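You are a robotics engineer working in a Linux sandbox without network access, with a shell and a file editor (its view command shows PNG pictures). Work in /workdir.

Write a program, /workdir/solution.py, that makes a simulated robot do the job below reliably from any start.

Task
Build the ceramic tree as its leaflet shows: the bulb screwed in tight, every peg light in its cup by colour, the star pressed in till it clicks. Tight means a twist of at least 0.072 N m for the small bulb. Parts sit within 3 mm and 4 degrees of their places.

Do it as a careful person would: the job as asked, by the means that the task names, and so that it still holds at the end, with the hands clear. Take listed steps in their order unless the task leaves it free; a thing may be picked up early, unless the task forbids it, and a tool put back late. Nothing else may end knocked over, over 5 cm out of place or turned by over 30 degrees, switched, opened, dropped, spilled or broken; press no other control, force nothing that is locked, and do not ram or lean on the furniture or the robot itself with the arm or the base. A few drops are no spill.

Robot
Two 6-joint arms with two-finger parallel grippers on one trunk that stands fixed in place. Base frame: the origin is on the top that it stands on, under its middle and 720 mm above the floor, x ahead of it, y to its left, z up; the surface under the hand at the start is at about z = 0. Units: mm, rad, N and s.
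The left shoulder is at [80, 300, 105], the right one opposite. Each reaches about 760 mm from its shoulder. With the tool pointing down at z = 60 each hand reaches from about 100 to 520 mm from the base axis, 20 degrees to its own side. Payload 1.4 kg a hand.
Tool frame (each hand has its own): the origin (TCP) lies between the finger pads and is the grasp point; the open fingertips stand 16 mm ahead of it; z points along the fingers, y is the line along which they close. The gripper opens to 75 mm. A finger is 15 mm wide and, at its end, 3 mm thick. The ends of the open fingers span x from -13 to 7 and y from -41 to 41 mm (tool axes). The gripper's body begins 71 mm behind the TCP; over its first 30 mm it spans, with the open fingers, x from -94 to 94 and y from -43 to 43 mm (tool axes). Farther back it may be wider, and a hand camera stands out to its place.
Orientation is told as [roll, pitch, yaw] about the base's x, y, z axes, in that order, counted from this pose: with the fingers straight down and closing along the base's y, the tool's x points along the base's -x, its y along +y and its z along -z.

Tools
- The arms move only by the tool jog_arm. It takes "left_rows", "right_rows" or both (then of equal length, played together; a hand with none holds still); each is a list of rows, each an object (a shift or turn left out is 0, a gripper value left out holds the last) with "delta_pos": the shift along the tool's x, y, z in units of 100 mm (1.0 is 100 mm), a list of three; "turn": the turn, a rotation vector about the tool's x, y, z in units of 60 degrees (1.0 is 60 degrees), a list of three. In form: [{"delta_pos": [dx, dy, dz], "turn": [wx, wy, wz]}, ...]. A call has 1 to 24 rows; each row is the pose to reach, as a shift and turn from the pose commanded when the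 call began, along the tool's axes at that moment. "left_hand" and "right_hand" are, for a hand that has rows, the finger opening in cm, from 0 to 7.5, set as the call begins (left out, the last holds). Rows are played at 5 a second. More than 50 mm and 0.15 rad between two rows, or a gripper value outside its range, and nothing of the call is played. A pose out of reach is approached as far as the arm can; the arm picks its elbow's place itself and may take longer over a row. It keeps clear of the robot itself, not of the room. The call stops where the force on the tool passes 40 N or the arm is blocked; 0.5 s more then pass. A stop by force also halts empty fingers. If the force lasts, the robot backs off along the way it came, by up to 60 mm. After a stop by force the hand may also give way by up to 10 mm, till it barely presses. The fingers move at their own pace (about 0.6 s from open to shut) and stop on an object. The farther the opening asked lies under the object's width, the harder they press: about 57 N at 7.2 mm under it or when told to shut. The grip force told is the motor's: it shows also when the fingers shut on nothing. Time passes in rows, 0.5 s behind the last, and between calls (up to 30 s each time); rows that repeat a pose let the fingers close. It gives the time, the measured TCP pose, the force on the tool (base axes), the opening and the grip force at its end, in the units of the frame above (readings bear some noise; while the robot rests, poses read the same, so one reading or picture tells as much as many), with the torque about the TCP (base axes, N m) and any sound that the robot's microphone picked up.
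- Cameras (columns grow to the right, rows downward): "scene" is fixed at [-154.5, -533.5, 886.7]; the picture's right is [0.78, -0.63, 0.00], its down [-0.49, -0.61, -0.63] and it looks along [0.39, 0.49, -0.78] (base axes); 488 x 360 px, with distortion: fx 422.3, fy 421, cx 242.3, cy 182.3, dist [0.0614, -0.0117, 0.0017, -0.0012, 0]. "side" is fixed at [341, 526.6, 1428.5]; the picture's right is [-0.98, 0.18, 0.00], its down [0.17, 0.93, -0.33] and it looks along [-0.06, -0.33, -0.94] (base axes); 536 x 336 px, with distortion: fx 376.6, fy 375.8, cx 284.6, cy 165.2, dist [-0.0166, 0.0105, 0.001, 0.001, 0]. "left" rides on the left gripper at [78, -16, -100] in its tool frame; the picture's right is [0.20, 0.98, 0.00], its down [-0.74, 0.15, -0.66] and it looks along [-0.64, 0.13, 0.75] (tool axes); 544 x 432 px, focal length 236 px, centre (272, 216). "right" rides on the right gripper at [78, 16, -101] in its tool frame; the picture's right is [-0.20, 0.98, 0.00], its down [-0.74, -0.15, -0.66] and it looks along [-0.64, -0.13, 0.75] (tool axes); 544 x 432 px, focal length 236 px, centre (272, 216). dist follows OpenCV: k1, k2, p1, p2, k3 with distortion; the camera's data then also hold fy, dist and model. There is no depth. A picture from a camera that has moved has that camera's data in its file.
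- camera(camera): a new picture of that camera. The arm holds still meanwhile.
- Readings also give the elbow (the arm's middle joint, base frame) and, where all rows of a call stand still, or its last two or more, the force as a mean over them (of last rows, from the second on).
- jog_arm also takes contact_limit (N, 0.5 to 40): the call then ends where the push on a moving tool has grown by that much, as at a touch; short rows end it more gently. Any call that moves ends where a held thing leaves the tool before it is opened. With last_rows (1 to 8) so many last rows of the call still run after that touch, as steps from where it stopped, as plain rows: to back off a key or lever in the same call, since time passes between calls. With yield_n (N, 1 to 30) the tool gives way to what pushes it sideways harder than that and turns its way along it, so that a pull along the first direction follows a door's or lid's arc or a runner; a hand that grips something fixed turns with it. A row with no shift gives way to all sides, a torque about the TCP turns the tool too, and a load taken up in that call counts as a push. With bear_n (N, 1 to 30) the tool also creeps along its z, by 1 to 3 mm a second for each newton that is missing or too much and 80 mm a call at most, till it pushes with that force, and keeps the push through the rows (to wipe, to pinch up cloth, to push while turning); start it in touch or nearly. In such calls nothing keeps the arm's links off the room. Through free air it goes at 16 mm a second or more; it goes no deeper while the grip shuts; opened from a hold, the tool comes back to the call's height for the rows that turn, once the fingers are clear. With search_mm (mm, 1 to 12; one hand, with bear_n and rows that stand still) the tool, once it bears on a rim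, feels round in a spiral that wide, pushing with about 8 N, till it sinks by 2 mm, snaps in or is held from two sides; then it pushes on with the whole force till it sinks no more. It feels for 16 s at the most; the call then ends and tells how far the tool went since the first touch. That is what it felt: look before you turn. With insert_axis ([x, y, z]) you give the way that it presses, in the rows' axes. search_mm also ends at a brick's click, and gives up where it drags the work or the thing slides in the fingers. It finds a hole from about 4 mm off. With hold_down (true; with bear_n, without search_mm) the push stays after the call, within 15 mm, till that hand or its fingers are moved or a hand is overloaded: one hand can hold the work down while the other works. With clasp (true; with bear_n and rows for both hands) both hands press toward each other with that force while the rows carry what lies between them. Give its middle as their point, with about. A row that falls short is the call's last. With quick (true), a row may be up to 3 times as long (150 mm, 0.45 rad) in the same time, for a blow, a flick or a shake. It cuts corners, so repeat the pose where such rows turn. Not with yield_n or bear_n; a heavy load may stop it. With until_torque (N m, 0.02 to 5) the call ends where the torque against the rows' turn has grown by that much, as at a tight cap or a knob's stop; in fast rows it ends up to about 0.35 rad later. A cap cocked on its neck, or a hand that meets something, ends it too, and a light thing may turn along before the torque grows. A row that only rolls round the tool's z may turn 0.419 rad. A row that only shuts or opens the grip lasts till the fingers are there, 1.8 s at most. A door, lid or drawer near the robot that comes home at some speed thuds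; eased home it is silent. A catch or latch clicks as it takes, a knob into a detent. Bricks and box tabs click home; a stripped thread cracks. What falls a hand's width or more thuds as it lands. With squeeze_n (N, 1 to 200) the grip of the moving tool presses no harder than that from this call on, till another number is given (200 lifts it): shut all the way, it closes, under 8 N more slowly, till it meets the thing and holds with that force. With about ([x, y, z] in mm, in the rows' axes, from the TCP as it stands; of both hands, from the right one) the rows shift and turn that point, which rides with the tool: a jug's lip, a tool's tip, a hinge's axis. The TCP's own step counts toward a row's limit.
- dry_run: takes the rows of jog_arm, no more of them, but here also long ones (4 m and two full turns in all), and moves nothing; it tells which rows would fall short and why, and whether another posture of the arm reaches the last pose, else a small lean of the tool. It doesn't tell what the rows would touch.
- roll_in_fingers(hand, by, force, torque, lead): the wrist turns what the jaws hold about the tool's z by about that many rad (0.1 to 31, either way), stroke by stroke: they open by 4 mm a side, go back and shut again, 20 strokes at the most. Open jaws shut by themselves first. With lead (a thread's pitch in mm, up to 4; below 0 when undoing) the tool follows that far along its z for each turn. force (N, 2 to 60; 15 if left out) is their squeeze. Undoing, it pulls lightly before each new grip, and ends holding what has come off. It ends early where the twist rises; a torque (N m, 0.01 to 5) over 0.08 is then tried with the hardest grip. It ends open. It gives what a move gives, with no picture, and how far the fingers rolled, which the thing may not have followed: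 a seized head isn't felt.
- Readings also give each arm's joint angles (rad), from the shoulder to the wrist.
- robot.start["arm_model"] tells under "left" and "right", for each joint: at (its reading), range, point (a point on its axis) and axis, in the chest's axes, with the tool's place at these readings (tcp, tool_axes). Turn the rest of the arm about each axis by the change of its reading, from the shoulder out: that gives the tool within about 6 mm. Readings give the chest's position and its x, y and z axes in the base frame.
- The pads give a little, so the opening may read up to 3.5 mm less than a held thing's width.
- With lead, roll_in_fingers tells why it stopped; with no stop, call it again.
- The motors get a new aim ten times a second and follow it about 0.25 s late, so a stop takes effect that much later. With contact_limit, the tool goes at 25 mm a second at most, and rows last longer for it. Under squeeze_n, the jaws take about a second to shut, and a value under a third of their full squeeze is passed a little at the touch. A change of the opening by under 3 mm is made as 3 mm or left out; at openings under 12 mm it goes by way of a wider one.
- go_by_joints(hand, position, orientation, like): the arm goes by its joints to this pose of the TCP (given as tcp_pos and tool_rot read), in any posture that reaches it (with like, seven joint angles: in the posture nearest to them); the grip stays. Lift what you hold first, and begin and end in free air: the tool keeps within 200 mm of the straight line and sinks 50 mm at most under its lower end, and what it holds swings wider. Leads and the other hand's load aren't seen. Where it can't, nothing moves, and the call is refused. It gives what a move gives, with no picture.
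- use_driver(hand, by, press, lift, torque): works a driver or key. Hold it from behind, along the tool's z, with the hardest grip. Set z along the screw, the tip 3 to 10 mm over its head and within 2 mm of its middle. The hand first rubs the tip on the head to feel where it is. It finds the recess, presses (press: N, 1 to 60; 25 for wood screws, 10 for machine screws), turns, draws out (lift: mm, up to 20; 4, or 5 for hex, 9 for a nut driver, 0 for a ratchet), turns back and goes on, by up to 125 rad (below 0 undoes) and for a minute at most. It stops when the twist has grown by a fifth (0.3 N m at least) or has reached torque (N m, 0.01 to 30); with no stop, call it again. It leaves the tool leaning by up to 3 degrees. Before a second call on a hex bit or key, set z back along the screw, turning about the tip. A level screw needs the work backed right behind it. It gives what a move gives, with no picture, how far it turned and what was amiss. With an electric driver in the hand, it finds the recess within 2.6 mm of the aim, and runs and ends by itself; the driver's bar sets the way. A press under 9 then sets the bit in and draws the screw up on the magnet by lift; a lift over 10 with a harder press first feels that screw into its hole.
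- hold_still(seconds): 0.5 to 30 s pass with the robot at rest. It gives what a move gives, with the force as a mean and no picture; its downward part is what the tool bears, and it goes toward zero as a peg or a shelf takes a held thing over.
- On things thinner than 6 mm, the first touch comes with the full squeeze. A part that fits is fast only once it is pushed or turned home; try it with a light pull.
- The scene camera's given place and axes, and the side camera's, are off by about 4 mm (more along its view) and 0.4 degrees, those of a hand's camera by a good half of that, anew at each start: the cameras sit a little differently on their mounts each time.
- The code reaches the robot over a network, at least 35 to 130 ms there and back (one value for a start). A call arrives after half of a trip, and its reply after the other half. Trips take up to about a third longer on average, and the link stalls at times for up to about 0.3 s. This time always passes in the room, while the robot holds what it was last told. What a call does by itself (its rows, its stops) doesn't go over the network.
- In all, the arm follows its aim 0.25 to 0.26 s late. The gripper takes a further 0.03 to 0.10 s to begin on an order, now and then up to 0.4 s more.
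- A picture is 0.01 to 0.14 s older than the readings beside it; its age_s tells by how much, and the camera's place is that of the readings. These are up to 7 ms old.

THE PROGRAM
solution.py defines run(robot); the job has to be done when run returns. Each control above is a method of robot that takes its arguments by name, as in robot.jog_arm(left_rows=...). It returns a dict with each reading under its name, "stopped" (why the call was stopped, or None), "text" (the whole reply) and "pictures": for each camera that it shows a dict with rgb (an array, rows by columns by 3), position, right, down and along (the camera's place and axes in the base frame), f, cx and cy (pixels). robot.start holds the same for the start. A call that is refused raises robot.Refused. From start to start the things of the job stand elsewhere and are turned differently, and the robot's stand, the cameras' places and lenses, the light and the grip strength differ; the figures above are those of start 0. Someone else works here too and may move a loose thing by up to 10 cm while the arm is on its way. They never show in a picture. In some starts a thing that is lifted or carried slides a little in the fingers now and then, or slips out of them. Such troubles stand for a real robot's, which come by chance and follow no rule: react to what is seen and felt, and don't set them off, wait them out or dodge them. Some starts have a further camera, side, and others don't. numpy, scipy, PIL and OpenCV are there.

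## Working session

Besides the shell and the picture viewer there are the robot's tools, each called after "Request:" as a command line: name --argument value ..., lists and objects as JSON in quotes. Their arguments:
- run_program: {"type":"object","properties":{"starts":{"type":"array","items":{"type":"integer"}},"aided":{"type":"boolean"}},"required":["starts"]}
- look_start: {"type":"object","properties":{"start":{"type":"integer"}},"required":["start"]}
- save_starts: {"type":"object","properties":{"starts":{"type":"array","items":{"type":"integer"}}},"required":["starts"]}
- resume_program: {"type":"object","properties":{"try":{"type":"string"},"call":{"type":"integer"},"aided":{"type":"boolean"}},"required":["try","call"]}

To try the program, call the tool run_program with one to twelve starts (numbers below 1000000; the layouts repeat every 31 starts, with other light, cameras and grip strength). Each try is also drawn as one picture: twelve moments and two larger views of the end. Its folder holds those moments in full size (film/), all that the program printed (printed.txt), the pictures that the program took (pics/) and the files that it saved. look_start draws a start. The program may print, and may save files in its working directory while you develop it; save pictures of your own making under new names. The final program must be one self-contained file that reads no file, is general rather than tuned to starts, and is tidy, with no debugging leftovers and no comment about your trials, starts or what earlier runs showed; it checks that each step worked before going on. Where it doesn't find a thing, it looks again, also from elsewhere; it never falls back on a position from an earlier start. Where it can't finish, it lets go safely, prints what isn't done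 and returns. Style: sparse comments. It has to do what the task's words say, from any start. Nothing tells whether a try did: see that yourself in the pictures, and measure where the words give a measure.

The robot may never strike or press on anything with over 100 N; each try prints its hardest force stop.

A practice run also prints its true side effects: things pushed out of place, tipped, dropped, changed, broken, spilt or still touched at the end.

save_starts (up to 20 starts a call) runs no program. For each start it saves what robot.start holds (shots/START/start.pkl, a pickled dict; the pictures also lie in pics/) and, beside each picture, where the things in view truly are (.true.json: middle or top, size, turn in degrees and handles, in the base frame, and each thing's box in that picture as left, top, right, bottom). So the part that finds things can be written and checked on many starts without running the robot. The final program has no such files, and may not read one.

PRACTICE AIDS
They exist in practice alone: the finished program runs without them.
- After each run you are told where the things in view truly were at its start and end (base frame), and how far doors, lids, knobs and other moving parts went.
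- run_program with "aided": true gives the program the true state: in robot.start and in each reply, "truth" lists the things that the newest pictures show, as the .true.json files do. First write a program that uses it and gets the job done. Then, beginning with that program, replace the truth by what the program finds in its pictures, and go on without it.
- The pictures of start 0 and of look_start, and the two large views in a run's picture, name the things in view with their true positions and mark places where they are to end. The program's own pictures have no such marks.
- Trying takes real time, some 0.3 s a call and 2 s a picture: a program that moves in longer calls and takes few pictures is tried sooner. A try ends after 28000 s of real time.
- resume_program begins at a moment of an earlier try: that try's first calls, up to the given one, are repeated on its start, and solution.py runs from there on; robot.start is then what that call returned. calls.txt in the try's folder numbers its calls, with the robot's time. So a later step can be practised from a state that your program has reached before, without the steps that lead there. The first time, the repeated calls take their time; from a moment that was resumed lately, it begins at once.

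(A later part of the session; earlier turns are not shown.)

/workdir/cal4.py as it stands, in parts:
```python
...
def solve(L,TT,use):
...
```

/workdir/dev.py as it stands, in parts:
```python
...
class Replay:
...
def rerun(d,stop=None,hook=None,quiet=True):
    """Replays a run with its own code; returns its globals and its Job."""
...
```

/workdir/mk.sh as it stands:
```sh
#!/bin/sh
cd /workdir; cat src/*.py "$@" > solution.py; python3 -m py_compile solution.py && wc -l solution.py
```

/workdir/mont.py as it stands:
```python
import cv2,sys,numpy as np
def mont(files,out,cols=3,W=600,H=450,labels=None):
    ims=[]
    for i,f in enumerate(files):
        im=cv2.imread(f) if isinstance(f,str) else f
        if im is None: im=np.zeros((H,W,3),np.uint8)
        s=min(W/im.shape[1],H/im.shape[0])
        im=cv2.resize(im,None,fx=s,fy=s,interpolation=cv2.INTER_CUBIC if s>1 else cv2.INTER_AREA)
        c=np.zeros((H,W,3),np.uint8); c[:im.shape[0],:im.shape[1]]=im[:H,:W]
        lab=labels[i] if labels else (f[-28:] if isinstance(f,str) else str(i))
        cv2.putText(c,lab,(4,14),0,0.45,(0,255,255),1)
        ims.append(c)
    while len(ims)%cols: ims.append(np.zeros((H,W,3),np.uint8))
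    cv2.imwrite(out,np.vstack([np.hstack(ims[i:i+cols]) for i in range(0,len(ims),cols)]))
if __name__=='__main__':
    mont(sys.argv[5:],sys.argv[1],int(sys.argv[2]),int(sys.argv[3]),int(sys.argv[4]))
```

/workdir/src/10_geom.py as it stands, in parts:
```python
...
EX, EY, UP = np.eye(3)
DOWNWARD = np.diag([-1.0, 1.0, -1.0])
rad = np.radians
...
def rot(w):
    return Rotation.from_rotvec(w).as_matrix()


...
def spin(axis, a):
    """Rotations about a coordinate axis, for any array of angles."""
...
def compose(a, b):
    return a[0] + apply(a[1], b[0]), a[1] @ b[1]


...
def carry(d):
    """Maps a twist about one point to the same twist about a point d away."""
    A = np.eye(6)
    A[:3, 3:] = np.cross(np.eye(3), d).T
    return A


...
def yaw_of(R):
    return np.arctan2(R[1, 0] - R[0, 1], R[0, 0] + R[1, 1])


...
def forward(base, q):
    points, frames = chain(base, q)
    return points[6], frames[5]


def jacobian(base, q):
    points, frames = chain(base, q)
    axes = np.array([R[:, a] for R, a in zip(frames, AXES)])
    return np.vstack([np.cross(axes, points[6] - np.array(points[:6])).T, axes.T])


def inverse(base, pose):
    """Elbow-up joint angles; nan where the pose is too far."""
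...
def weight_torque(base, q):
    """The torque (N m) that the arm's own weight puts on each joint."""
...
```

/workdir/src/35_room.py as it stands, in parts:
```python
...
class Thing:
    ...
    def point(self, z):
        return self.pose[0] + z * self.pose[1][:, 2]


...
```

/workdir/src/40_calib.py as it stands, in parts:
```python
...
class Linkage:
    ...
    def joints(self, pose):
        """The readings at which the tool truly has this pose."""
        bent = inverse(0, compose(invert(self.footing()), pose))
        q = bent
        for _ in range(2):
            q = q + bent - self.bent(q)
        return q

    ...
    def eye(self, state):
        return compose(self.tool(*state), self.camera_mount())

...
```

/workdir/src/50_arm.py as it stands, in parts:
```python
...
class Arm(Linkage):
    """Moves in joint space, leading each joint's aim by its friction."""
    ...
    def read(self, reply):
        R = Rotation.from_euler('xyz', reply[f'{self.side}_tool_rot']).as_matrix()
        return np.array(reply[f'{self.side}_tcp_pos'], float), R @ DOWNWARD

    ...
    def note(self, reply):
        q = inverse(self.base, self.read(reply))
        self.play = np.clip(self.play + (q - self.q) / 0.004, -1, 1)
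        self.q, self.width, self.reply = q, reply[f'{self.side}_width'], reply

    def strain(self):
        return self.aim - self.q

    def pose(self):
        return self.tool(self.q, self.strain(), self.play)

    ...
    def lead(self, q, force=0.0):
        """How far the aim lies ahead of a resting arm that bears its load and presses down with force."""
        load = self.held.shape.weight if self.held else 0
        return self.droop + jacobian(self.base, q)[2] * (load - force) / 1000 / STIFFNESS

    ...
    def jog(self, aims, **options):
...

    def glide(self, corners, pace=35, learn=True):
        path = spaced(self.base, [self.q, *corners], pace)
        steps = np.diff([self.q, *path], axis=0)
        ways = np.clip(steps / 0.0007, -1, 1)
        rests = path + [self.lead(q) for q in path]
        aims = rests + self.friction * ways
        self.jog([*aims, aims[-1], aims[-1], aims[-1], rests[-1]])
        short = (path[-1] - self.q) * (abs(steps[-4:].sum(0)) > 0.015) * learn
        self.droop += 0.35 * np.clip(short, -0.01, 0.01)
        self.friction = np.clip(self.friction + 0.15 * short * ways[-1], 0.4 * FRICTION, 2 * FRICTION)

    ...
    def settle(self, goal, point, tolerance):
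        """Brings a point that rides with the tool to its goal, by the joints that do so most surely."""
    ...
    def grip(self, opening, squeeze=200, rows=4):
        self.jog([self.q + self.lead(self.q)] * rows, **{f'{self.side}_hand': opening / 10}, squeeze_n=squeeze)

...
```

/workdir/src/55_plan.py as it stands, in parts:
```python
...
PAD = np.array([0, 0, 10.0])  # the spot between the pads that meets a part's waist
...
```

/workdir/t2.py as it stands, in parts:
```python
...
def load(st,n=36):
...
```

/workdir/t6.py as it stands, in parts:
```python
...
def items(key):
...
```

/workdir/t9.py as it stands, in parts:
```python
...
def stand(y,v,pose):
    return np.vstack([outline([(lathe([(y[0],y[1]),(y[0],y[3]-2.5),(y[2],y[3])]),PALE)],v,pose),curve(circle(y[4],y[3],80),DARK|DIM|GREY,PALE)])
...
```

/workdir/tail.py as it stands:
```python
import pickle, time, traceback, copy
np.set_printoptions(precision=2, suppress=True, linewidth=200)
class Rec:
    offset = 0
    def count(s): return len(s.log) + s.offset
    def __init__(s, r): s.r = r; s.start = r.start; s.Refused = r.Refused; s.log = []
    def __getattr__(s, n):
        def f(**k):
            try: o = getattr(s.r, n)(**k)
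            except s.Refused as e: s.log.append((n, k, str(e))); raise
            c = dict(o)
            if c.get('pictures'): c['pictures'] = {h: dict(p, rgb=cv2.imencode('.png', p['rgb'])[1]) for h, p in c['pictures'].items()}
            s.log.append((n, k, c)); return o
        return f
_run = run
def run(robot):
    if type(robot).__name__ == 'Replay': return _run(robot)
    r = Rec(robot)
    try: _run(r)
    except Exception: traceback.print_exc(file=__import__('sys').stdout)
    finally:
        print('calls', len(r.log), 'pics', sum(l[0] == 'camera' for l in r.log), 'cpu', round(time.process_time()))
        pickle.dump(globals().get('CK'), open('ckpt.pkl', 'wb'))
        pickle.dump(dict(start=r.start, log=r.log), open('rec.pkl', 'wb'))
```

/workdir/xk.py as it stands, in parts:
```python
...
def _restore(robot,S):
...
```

```bash
cd /workdir && python3 - <<'E'
s=open('src/50_arm.py').read()
s=s.replace("def glide(self, corners, pace=35, learn=True):","def glide(self, corners, pace=35, learn=True, force=0.0):").replace("[self.lead(q) for q in path]","[self.lead(q, force) for q in path]")
open('src/50_arm.py','w').write(s)
E
cat > xe.py <<'E'
def _truth(arm,name):
    return [(o['centre'],o['yaw'],o['tilt']) for o in arm.robot.camera(camera=arm.side).get('truth',[]) if name in o['name']]
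def run(robot):
    import pickle
    j=_restore(robot,pickle.load(open('/workdir/runs/013_start3/ckpt.pkl','rb'))[115]);arm=j.arms[0]
    c=j.room.stand.point(41+29);print(c,_truth(arm,'bulb'))
    def path(a,b,dz=0):
        R=spin(2,np.linspace(a,b,16))@DOWNWARD
        return arm.joints((c-R@PAD+np.linspace(0,dz,16)[:,None]*UP,R))
    a0,a1=rad(55),rad(-125)
    print(path(a0,a1)[[0,-1]])
    arm.glide(path(yaw_of(arm.pose()[1]@DOWNWARD),a0),40,False)
    for F in [4,4,4,4,4,4,4,4,4,4,6,6,8,8,11,15,20,30,45]:
        R=spin(2,a0)@DOWNWARD;arm.settle((c-R@PAD,R),PAD,.6);arm.grip(0,F,8);w=arm.width;ff=arm.reply['left_finger_force']
        S=[]
        for u,v in((a0,a0-1.5),(a0-1.5,a1)):
            P=path(u,v,-.4);steps=np.diff([arm.q,*P],axis=0);aims=P+[arm.lead(q,2) for q in P]+arm.friction*np.clip(steps/.0007,-1,1)
            arm.jog([*aims,aims[-1],aims[-1]]);S.append((round((arm.strain()[5]-arm.droop[5])*1e3,1),arm.reply['left_wrist_torque'][2]))
        e=arm.pose()[0]+arm.pose()[1]@PAD-c;f=arm.reply['left_wrist_force']
        arm.grip(34,F,4);arm.glide(path(a1,a0),42,False);t=_truth(arm,'bulb')
        print(F,ff,w,S,e.round(1),f,t)
        if t: c[2]=t[0][0][2]-25+29
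E
./mk.sh xd.py xk.py xe.py tail.py
```

```text
1570 solution.py
```

Request:
resume_program --try "013_start3" --call 115 --aided true

```text
start 3: the program ran to its end; ended at 607 s after 156 calls; force stops 0; side effects: tree bulb is still touched; picture: runs/015_start3/film.png
truly, at the start (base frame, mm): large tree tier middle [462.0, 399.0, 43.0], turned 36.0 degrees; red peg light middle [228.0, 506.0, 6.0], turned 28.0 degrees; yellow peg light middle [272.0, -246.0, 29.0], turned -89.0 degrees; red peg light middle [270.0, 295.0, 29.0], turned -90.0 degrees; yellow peg light middle [304.0, -388.0, 27.0], turned -65.0 degrees; red peg light middle [192.0, 166.0, 17.0], turned 159.0 degrees; yellow peg light middle [241.0, -475.0, 27.0], turned -106.0 degrees; medium tree tier middle [399.0, -239.0, 41.0], turned -105.0 degrees; blue peg light middle [270.0, 375.0, 29.0], turned -90.0 degrees; blue peg light middle [270.0, 255.0, 29.0], turned -90.0 degrees; blue peg light middle [273.0, -326.0, 29.0], turned -89.0 degrees; small tree tier middle [439.0, -1.0, 40.0], turned 98.0 degrees; orange peg light middle [270.0, 335.0, 29.0], turned -90.0 degrees; orange peg light middle [273.0, -286.0, 29.0], turned -89.0 degrees; orange peg light middle [304.0, -420.0, 27.0], turned -171.0 degrees; small bulb middle [383.0, -364.0, 21.0], turned -13.0 degrees
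truly, at the end (base frame, mm): large tree tier middle [462.0, 399.0, 43.0], turned 36.0 degrees; red peg light middle [228.0, 506.0, 6.0], turned 28.0 degrees; yellow peg light middle [272.0, -246.0, 29.0], turned -89.0 degrees; red peg light middle [270.0, 295.0, 29.0], turned -90.0 degrees; yellow peg light middle [304.0, -388.0, 27.0], turned -65.0 degrees; red peg light middle [192.0, 166.0, 17.0], turned 159.0 degrees; yellow peg light middle [241.0, -475.0, 27.0], turned -106.0 degrees; medium tree tier middle [399.0, -239.0, 41.0], turned -105.0 degrees; blue peg light middle [270.0, 375.0, 29.0], turned -90.0 degrees; blue peg light middle [270.0, 255.0, 29.0], turned -90.0 degrees; blue peg light middle [273.0, -326.0, 29.0], turned -89.0 degrees; small tree tier middle [439.0, -1.0, 40.0], turned 98.0 degrees; orange peg light middle [270.0, 335.0, 29.0], turned -90.0 degrees; orange peg light middle [273.0, -286.0, 29.0], turned -89.0 degrees; orange peg light middle [304.0, -420.0, 27.0], turned -171.0 degrees; small bulb middle [294.0, 88.0, 68.0], turned 148.0 degrees
 -1.5 -2.7] [4.6, -3.6, 3.2] [([295.0, 88.0, 72.0], -29.0, 0)]
4 6.5 21.1 [(np.float64(14.1), 0.08), (np.float64(15.6), 0.03)] [ 0.6 -1.2 -2.5] [2.8, -4.3, 3.0] [([295.0, 88.0, 71.0], 154.0, 0)]
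4 6.7 21.1 [(np.float64(14.2), 0.11), (np.float64(12.4), 0.05)] [ 0.5 -1.4 -2.9] [3.3, -4.0, 3.9] [([295.0, 88.0, 69.0], -25.0, 0)]
4 7.0 21.1 [(np.float64(17.4), 0.07), (np.float64(23.1), 0.17)] [ 0.5 -1.6 -1.5] [4.0, -4.4, 3.8] [([295.0, 88.0, 68.0], 160.0, 0)]
4 6.7 21.1 [(np.float64(19.5), 0.12), (np.float64(24.7), 0.15)] [ 1.4  0.3 -3.5] [4.7, -3.9, 3.0] [([295.0, 88.0, 68.0], 147.0, 0)]
4 6.4 21.4 [(np.float64(25.4), 0.15), (np.float64(19.4), 0.13)] [ 1.   0.1 -4.3] [4.4, -3.7, 2.5] [([295.0, 88.0, 68.0], 147.0, 0)]
4 5.0 21.4 [(np.float64(22.5), 0.13), (np.float64(23.0), 0.16)] [ 2.   1.  -4.2] [3.6, -3.0, 2.1] [([295.0, 88.0, 68.0], 147.0, 0)]
4 6.2 21.4 [(np.float64(25.6), 0.16), (np.float64(24.6), 0.14)] [ 1.6  0.3 -3.5] [4.4, -4.0, 3.2] [([294.0, 88.0, 68.0], 147.0, 0)]
6 6.4 21.1 [(np.float64(29.1), 0.19), (np.float64(25.4), 0.14)] [ 1.5  0.1 -3.3] [5.1, -5.1, 2.3] [([295.0, 88.0, 68.0], 147.0, 0)]
6 6.6 21.1 [(np.float64(26.3), 0.15), (np.float64(27.3), 0.18)] [ 1.7  0.2 -3.1] [3.6, -3.8, 3.7] [([295.0, 87.0, 68.0], 147.0, 0)]
8 4.7 21.4 [(np.float64(25.1), 0.14), (np.float64(27.8), 0.19)] [ 1.7 -0.1 -3.1] [4.0, -3.9, 2.5] [([295.0, 87.0, 68.0], 147.0, 0)]
8 6.4 21.1 [(np.float64(24.6), 0.17), (np.float64(27.3), 0.17)] [ 1.7 -0.1 -3.1] [4.4, -3.5, 2.2] [([295.0, 87.0, 68.0], 147.0, 0)]
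11 13.0 21.1 [(np.float64(32.9), 0.27), (np.float64(31.5), 0.23)] [ 1.4 -1.4 -2.2] [4.4, -3.5, 3.8] [([295.0, 87.0, 68.0], 146.0, 0)]
15 10.5 21.1 [(np.float64(32.7), 0.21), (np.float64(31.8), 0.19)] [ 1.4 -1.2 -2.8] [5.3, -4.6, 4.4] [([295.0, 87.0, 68.0], 146.0, 0)]
20 16.7 21.1 [(np.float64(49.1), 0.42), (np.float64(43.2), 0.37)] [ 1.4 -1.6 -1.9] [3.5, -4.3, 4.2] [([295.0, 87.0, 68.0], 146.0, 0)]
Traceback (most recent call last):
  File "solution.py", line 1565, in run
    try: _run(r)
         ~~~~^^^
  File "solution.py", line 1542, in run
    arm.jog([*aims,aims[-1],aims[-1]]);S.append((round((arm.strain()[5]-arm.droop[5])*1e3,1),arm.reply['left_wrist_torque'][2]))
    ~~~~~~~^^^^^^^^^^^^^^^^^^^^^^^^^^^
  File "solution.py", line 943, in jog
    raise Trouble(f'the {self.side} arm stopped: {why}')
<run_path>.Trouble: the left arm stopped: stopped in row 17 (left hand): the held thing left the tool; the commanded pose is now the measured one
calls 156 pics 18 cpu 2
```

```bash
cd /workdir && head -8 runs/015_start3/printed.txt | sed 's/np.float64//g'; python3 - <<'E'
from dev import *
R=Replay('runs/015_start3')
for i,(n,k,o) in enumerate(R.log):
    if not isinstance(o,str) and (o.get('heard') or i>150): print(i,n,o.get('heard'),o.get('stopped'),o.get('left_width'),o.get('left_finger_force'),o.get('left_wrist_torque'),o.get('left_tcp_pos'))
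E
ls runs/015_start3/pics | tail -4
```

```text
[304.    85.74  80.  ] [([295.0, 87.0, 76.0], 148.0, 0)]
[[-0.56  0.22  1.73  1.26  0.02 -1.54]
 [-0.83  0.25  1.68  1.27  0.02  1.34]]
4 7.3 21.1 [((15.3), 0.08), ((12.4), 0.08)] [ 0.8 -1.2 -2.5] [4.5, -4.1, 3.7] [([295.0, 88.0, 74.0], -31.0, 0)]
4 6.7 21.1 [((17.2), 0.08), ((12.5), 0.08)] [ 0.8 -1.  -1.3] [5.3, -4.3, 4.4] [([295.0, 88.0, 73.0], 150.0, 0)]
4 5.9 21.1 [((16.1), 0.08), ((21.3), 0.1)] [ 0.9 -1.5 -2.7] [4.6, -3.6, 3.2] [([295.0, 88.0, 72.0], -29.0, 0)]
4 6.5 21.1 [((14.1), 0.08), ((15.6), 0.03)] [ 0.6 -1.2 -2.5] [2.8, -4.3, 3.0] [([295.0, 88.0, 71.0], 154.0, 0)]
4 6.7 21.1 [((14.2), 0.11), ((12.4), 0.05)] [ 0.5 -1.4 -2.9] [3.3, -4.0, 3.9] [([295.0, 88.0, 69.0], -25.0, 0)]
151 jog_arm None None 33.9 0.1 [0.04, 0.0, 0.01] [296.8, 95.4, 79.1]
152 jog_arm None None 33.9 0.0 [-0.01, 0.01, 0.04] [296.5, 95.0, 79.2]
153 jog_arm None None 21.1 27.3 [-0.06, -0.04, 0.01] [297.4, 94.9, 79.2]
154 jog_arm None stopped in row 17 (left hand): the held thing left the tool; the commanded pose is now the measured one 0.0 42.3 [-0.06, 0.05, -0.08] [311.9, 87.4, 81.4]
155 go_by_joints None None 0.0 42.2 [-0.02, 0.01, 0.03] [312.2, 87.3, 81.3]
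301_left.json
301_left.png
309_left.json
309_left.png
```

View /workdir/runs/015_start3/film.png

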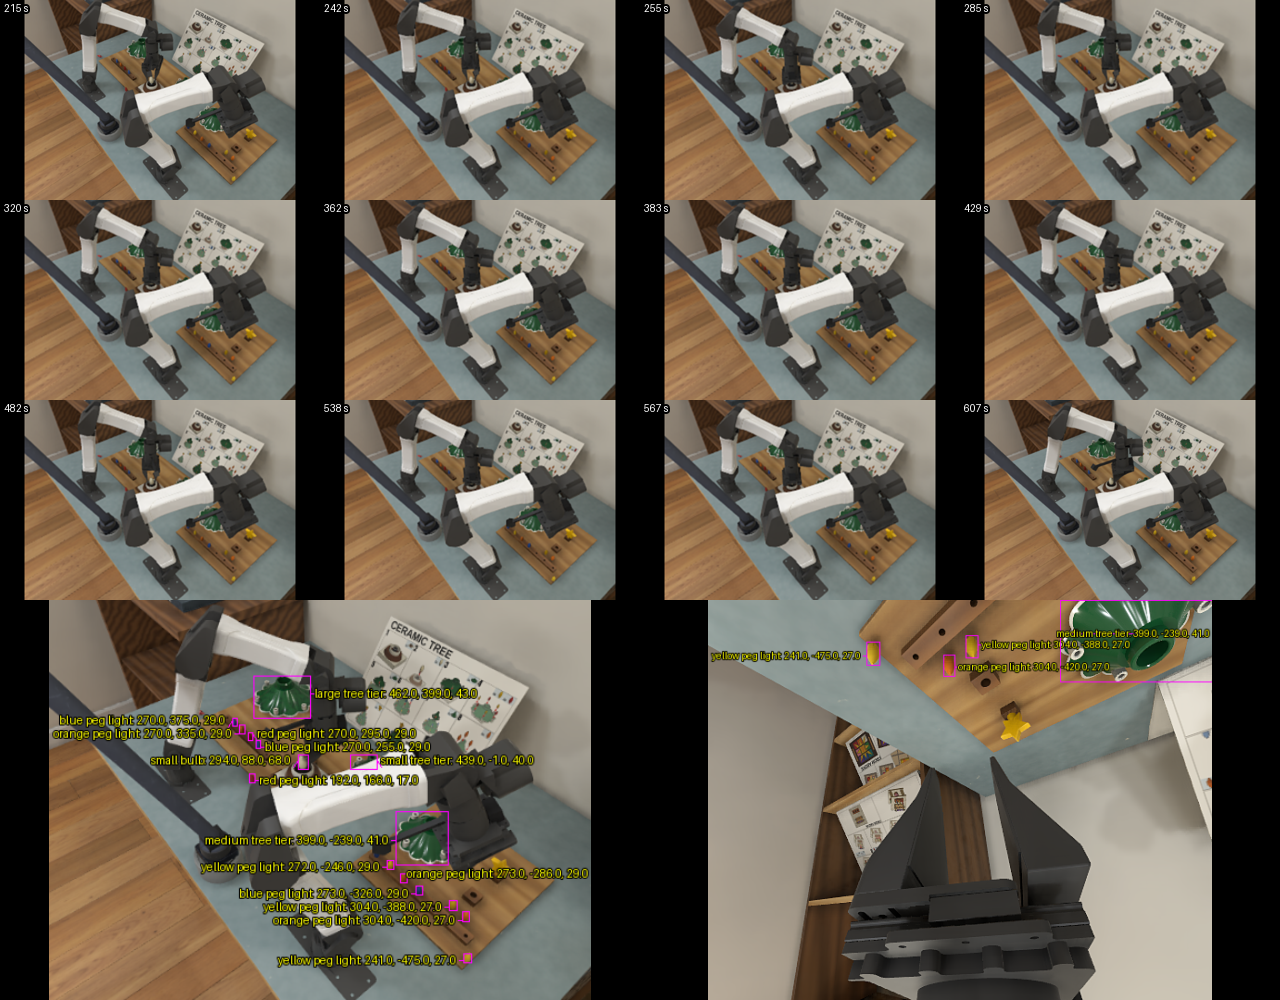

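```bash
cd /workdir && cat > t18.py <<'E'
from dev import *
def hook(G):
    def aft(s,c,r,corners,pace=35,learn=True):
        if s.held and pace<=6 and s.held.shape.name.endswith('light') and len(corners)>=1:
            d=corners[-1]-c;e=corners[-1]-s.q;J=carry(s.pose()[1]@s.held.pose[0])@jacobian(s.base,s.q)
            if (J@d)[2]<-1.5: print(s.robot.i,s.side[0],pace,'move',(d*1e3).round(),'err',(e*1e3).round(1),(J@e)[:3].round(1),s.reply[s.side+'_wrist_force'],file=sys.stderr)
    G['_wrap'](G['Arm'],'glide',before=lambda s,*a,**k:s.q.copy(),after=aft)
G,J=rerun('runs/013_start3',hook=hook,stop=530)
for a in J.arms: print(a.friction*1e3,a.droop*1e3)
E
python3 t18.py 2>&1
```

```text
170 l 5 move [ -4.   6.  71. -73.  -6.   3.] err [ 0.3 -0.3 -0.   0.4  3.8  2.3] [-0.4 -0.4  0.1] [-0.1, 0.4, -1.2]
174 l 3 move [  8.   4.  26. -31.  16.  10.] err [ 1.2 -0.7  1.6  0.2  3.3 -1.3] [-0.5 -0.  -0.2] [-2.7, -0.2, -1.2]
175 l 3 move [  1.   1.  13. -13.   3.  -1.] err [-0.1 -0.3  5.  -2.8  0.1  1.1] [-0.7  0.3 -1.2] [-2.3, 1.0, -0.6]
198 r 5 move [  8.  -2.  68. -71.   4.  10.] err [ 4.5 -1.   2.  -0.8 -6.4  5.6] [-2.8  1.6 -0.1] [-0.1, 0.3, -0.5]
214 r 3 move [ 7. 20.  4. -5. 12.  1.] err [ 3.5  8.7  4.2 -3.4 -6.9  0.8] [-2.6  1.1 -4.2] [-1.4, -1.1, 0.5]
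218 r 5 move [  3.  -4.  71. -79.   0.   9.] err [ 0.2 -3.8  5.  -1.8 -1.4  2.5] [-0.9 -0.4  0.1] [1.9, 0.7, 0.6]
234 r 3 move [  6.  15.  11. -12.   6.  -3.] err [ 0.7  7.2  5.  -6.2 -4.6  2.4] [-1.1  0.7 -3.8] [-1.7, -2.5, 0.1]
238 r 5 move [  5.  -9.  86. -82.  -0.   3.] err [ 1.3 -7.6 -0.2  0.4 -1.5  1.9] [-0.6  0.7  2.8] [2.2, 2.1, 0.6]
254 r 3 move [  6.  -2.  27. -31.   9.   7.] err [ 2.  -1.1 -2.5  1.  -2.   2.9] [-0.7  1.1  1.1] [-0.5, 0.2, -0.6]
255 r 3 move [  2.  -0.   9. -12.  -2.   3.] err [ 2.4 -0.1  3.5 -4.2 -1.1  1.1] [-0.9  0.8 -0.8] [0.4, 0.8, 0.8]
273 l 5 move [-23.  87.  38. -56. -31. -80.] err [ -3.7 -11.8  -0.8  -4.5  -7.4   2.1] [ 0.7 -1.4  3.6] [-0.1, -1.3, -1.2]
277 l 3 move [ -8.   8.  33. -45. -11.  -3.] err [-2.7 -4.2  0.8 -3.  -3.8  5.5] [ 0.2 -0.3  1.2] [-1.3, -1.1, -1.1]
278 l 3 move [ -3.   3.  12. -21.  -4.   5.] err [-8.   3.4  0.3 -0.1 -3.  -6.9] [-1.1 -1.2 -0.4] [-0.4, -3.6, 0.0]
295 r 5 move [ -0.  17.  43. -46.   4. -12.] err [ 0.2  0.6  2.8  1.4 -3.   2. ] [-1.2 -0.7 -0.8] [-2.4, -1.5, -0.7]
300 r 3 move [  1.   2.  32. -33.   4.   5.] err [  0.3  -3.8   9.5 -10.4  -0.4  -1.6] [ 0.   0.3 -1. ] [-0.5, -1.2, -0.4]
301 r 3 move [  0.  -3.  22. -23.  -0.  -1.] err [ 1.  -2.3  7.4 -7.8  0.9 -0.7] [-0.1  0.2 -1. ] [0.2, 0.3, 0.2]
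317 r 5 move [  2.  22.  28. -17.  -9. -14.] err [  1.3  10.1 -10.4  11.7   0.6   0.2] [-1.  -0.7 -2.6] [-4.0, -7.4, -1.9]
326 r 3 move [  0.   9.  10. -10.   1.  -3.] err [ 0.  -2.4 -2.4  0.9  1.2  2.6] [0.3 0.3 1.9] [-5.1, -8.9, -4.0]
345 l 5 move [ -1.  13.  35. -39.  -3. -21.] err [ 0.5 -2.6 -1.9  2.5  5.   0.6] [-0.4 -0.6  1.4] [-1.5, 0.7, -1.2]
349 l 3 move [  2.   1.  28. -34.   5.  -3.] err [-0.1  0.7  7.8 -8.8 -1.5 -0.1] [-0.   0.3 -2.1] [0.1, -0.9, 2.1]
350 l 3 move [ -0.   4.  18. -22.  -2.  -0.] err [ 0.6 -1.2 -4.1  6.7  0.6 -0.5] [-0.2  0.3  1.2] [-1.8, 1.1, -1.8]
415 l 5 move [  -6.  -36.  107. -107.   -4.   -1.] err [ 0.9 -4.9  3.8 -0.8  7.9  1.3] [-1.4 -0.6  0.2] [1.1, 0.3, 0.2]
424 l 3 move [  3. -18.  50. -49.   6.   1.] err [ 2.2  0.8 -0.4 -0.3  4.8  1.8] [ 0.  -0.4 -0.1] [1.1, -0.9, 1.0]
425 l 3 move [  2.   0.  13. -13.   5.   2.] err [-1.  -1.7  3.1 -3.8 -4.1 -7.6] [ 0.2  0.1 -0.4] [1.0, 0.2, 0.2]
441 l 5 move [  4.  -9. 107. -89.   2.   2.] err [ 3.1 -3.1 -5.4  5.7  4.2  5. ] [0.3 0.5 2.5] [1.2, -1.2, 0.2]
457 l 3 move [  1.   8.  15. -13.   4.   6.] err [ 2.8  1.   1.6  3.2  2.7 -2.5] [-0.7  1.2 -0.9] [-2.6, 2.0, -2.7]
458 l 3 move [  3.   0.  16. -10.   3.  -3.] err [0.5 2.6 2.8 2.6 2.  4.1] [-1.   0.9 -1.8] [0.5, 0.3, 1.1]
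473 r 5 move [  0. -27. 124. -98.  -0.   3.] err [  0.8 -12.7   5.2   1.3   1.8   2.6] [-0.8 -1.4  3.3] [1.7, 6.0, 1.9]
482 r 3 move [  2.  -6.  37. -32.   5.   2.] err [-1.3 -4.7 -2.3  3.4  1.4  0.2] [ 0.5 -0.7  2.3] [1.3, 3.1, 1.2]
diverged at 499: jog_arm vs camera
[ 7.77 13.12 18.64 12.13 12.79 10.87] [-0.76  5.02 -9.59  2.52  2.46 -1.04]
[ 6.09 32.   30.   34.   13.64  9.91] [ -0.22  -5.36   8.75 -15.19   0.99   1.44]
```

```bash
cd /workdir && cat > t19.py <<'E'
from dev import *
def lags(d):
    R=Replay(d);arms={h:Arm(R,h) for h in('left','right')};D={h:[] for h in arms}
    for i,(n,k,o) in enumerate(R.log):
        if isinstance(o,str) or n=='camera': continue
        for h,a in arms.items():
            if n=='go_by_joints' and k['hand']==h: a.aim=inverse(a.base,(np.array(k['position']),Rotation.from_euler('xyz',k['orientation']).as_matrix()@DOWNWARD));a.note(o)
            elif n=='jog_arm' and h+'_rows' in k:
                rows=k[h+'_rows'];A=inverse(a.base,compose(forward(a.base,a.aim),(np.array([r['delta_pos'] for r in rows])*100,rot(np.array([r['turn'] for r in rows])*rad(60)))))
                q0=a.q;a.aim=A[-1];a.note(o)
                if len(A)>=5 and abs(A[-2]-A[-4]).max()<1e-4 and abs(A[-1]-A[-2]).max()>1e-3:
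                    D[h].append(dict(i=i+1,q=a.q,lag=A[-2]-a.q,way=np.sign(A[-2]-A[-1]),full=abs(A[-2]-A[-1]),move=a.q-q0,last=A[-5]-A[max(-len(A),-7)],tau=weight_torque(a.base,a.q),w=o[h+'_width'],ff=o[h+'_finger_force'],n=len(A)))
            elif k.get('hand')==h: a.note(o)
    return D
if __name__=='__main__':
  for d in sys.argv[1:]:
    D=lags(d)
    for h in D:
        for j in range(6):
            S=[s for s in D[h] if abs(s['move'][j])>.02 and s['way'][j]==np.sign(s['move'][j]) and s['full'][j]>.004 and s['ff']<18]
            y=np.array([s['lag'][j] for s in S])*1e3;w=np.array([s['way'][j] for s in S]);t=np.array([s['tau'][j] for s in S]);sp=np.array([min(abs(s['last'][j])/2,.1) for s in S])*10
            out=f'{d[-6:]} {h[0]} j{j} n{len(S):3d} tau {t.mean():5.1f}±{t.std():.1f}'
            for X in(np.c_[w*0+1,w],np.c_[w*0+1,w,t,w*abs(t)],np.c_[w*0+1,w,t,w*abs(t),w*sp]):
                k=np.ones(len(y),bool)
                for _ in range(3): x=np.linalg.solve(X[k].T@X[k]+1e-3*np.eye(X.shape[1]),X[k].T@y[k]);r=y-X@x;k=abs(r)<3*max(1.5*np.median(abs(r)),.5)
                out+=f' | {x.round(1)} {1.48*np.median(abs(r)):.1f}'
            print(out)
E
python3 t19.py runs/013_start3 runs/012_start7
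```

```text
start3 l j0 n 40 tau   0.0±0.0 | [-0.5  7.1] 1.9 | [-0.5  7.1  0.   0. ] 1.9 | [-0.4  7.8  0.   0.  -1.1] 1.7
start3 l j1 n 53 tau   4.4±2.6 | [ 2.3 12.4] 4.5 | [ 2.3  5.7 -0.6  1.8] 3.0 | [ 1.5  7.4 -0.4  1.7 -6.8] 2.7
start3 l j2 n 76 tau   5.5±0.4 | [-4.5 17.9] 3.5 | [ 2.6 10.9 -1.3  1.3] 3.6 | [ 2.6 11.2 -1.3  1.1  1.6] 3.9
start3 l j3 n 78 tau   0.4±0.4 | [-0.3 12.6] 3.5 | [ 0.3 10.4 -2.2  5.1] 3.1 | [ 0.3 10.2 -2.2  5.1  0.9] 3.5
start3 l j4 n 39 tau  -0.0±0.2 | [-0.1 13.5] 3.9 | [ -0.3  11.4 -14.2   7.7] 2.4 | [ -0.5  11.2 -13.7   5.1   3. ] 2.1
start3 l j5 n 40 tau   0.0±0.0 | [-1.  10.4] 3.3 | [-1.3  9.8 61.5 53.4] 2.5 | [-1.3  8.7 54.  38.6  3.2] 3.0
start3 r j0 n 44 tau   0.0±0.0 | [-1.   6.6] 2.3 | [-1.   6.6  0.   0. ] 2.3 | [-1.   6.3  0.   0.   0.4] 2.3
start3 r j1 n 72 tau   5.7±3.0 | [ 0.2 14.6] 3.8 | [ 0.6  7.7 -0.4  1.3] 3.3 | [ 0.2  8.3 -0.3  1.4 -3.5] 3.1
start3 r j2 n100 tau   5.6±0.3 | [ 0.3 16.1] 3.9 | [-6.1 12.6  1.1  0.6] 4.2 | [-6.  12.9  1.1  0.6  0.3] 4.1
start3 r j3 n104 tau   0.5±0.4 | [-3.5 14.5] 4.4 | [-2.7 12.6 -1.5  3.6] 4.1 | [-2.9 12.4 -1.1  2.   3.7] 3.6
start3 r j4 n 45 tau   0.0±0.2 | [-0.7 15.4] 4.9 | [-0.9 12.7 -8.9 10.8] 3.3 | [-0.8 12.  -8.8  8.4  4.1] 2.8
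start3 r j5 n 40 tau  -0.0±0.0 | [-1.1 10.7] 3.7 | [-1.  10.2 46.2 46.2] 3.6 | [-0.5  8.9 36.6 20.4  4.1] 2.8
start7 l j0 n 40 tau   0.0±0.0 | [0.  9.7] 1.9 | [0.  9.7 0.  0. ] 1.9 | [ 0.1 10.3  0.   0.  -1.6] 1.8
start7 l j1 n 47 tau   5.6±1.7 | [ 0.9 13.4] 3.3 | [-2.7  7.3  0.6  1.1] 2.3 | [-2.6  7.7  0.6  1.1 -0.6] 2.4
start7 l j2 n 47 tau   5.4±0.2 | [-4.2 17.2] 4.6 | [-10.9  34.7   1.2  -3.2] 4.8 | [-8.  34.8  0.7 -3.5  3.2] 5.0
start7 l j3 n 43 tau   0.4±0.4 | [-0.4 17.2] 5.7 | [-1.3 15.   1.1  4.8] 4.0 | [-1.4 14.2  1.4  2.9  4.3] 4.3
start7 l j4 n 33 tau  -0.0±0.2 | [-0.7 12.5] 3.1 | [-0.4 11.4 -5.  10.9] 2.7 | [-0.6 10.4 -5.2  8.4  3.2] 2.4
start7 l j5 n 36 tau   0.0±0.0 | [-0.2 12.9] 2.8 | [ -0.2  13.  -19.   -8.4] 2.9 | [ -0.4  10.5   2.4 -15.8   4.5] 1.8
start7 r j0 n 38 tau   0.0±0.0 | [-0.3  8.8] 1.7 | [-0.3  8.8  0.   0. ] 1.7 | [-0.3  9.2  0.   0.  -0.9] 1.8
start7 r j1 n 41 tau   5.5±1.8 | [-0. 14.] 3.8 | [ 1.2  6.6 -0.5  1.5] 3.4 | [ 0.2  6.8 -0.3  1.6 -2.9] 2.8
start7 r j2 n 35 tau   5.4±0.2 | [-2.4 16.7] 3.5 | [ 15.7 -32.4  -3.3   9.1] 2.9 | [ 11.3 -20.3  -2.4   6.6   3.3] 2.4
start7 r j3 n 34 tau   0.4±0.4 | [ 0.5 13. ] 3.6 | [-2.1 10.2  2.6  8.3] 3.2 | [-2.1 10.2  2.6  8.1  0.4] 3.2
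start7 r j4 n 33 tau   0.0±0.2 | [-0.7 16.5] 3.2 | [-0.1 15.  -5.2  8.4] 2.4 | [-0.4 15.2 -4.9  7.8  0.3] 1.9
start7 r j5 n 34 tau  -0.0±0.0 | [-0.8 10.1] 2.6 | [ -0.9  10.3 -22.8 -25.2] 2.3 | [ -0.8   9.7 -23.3 -26.5   1.2] 2.1
```

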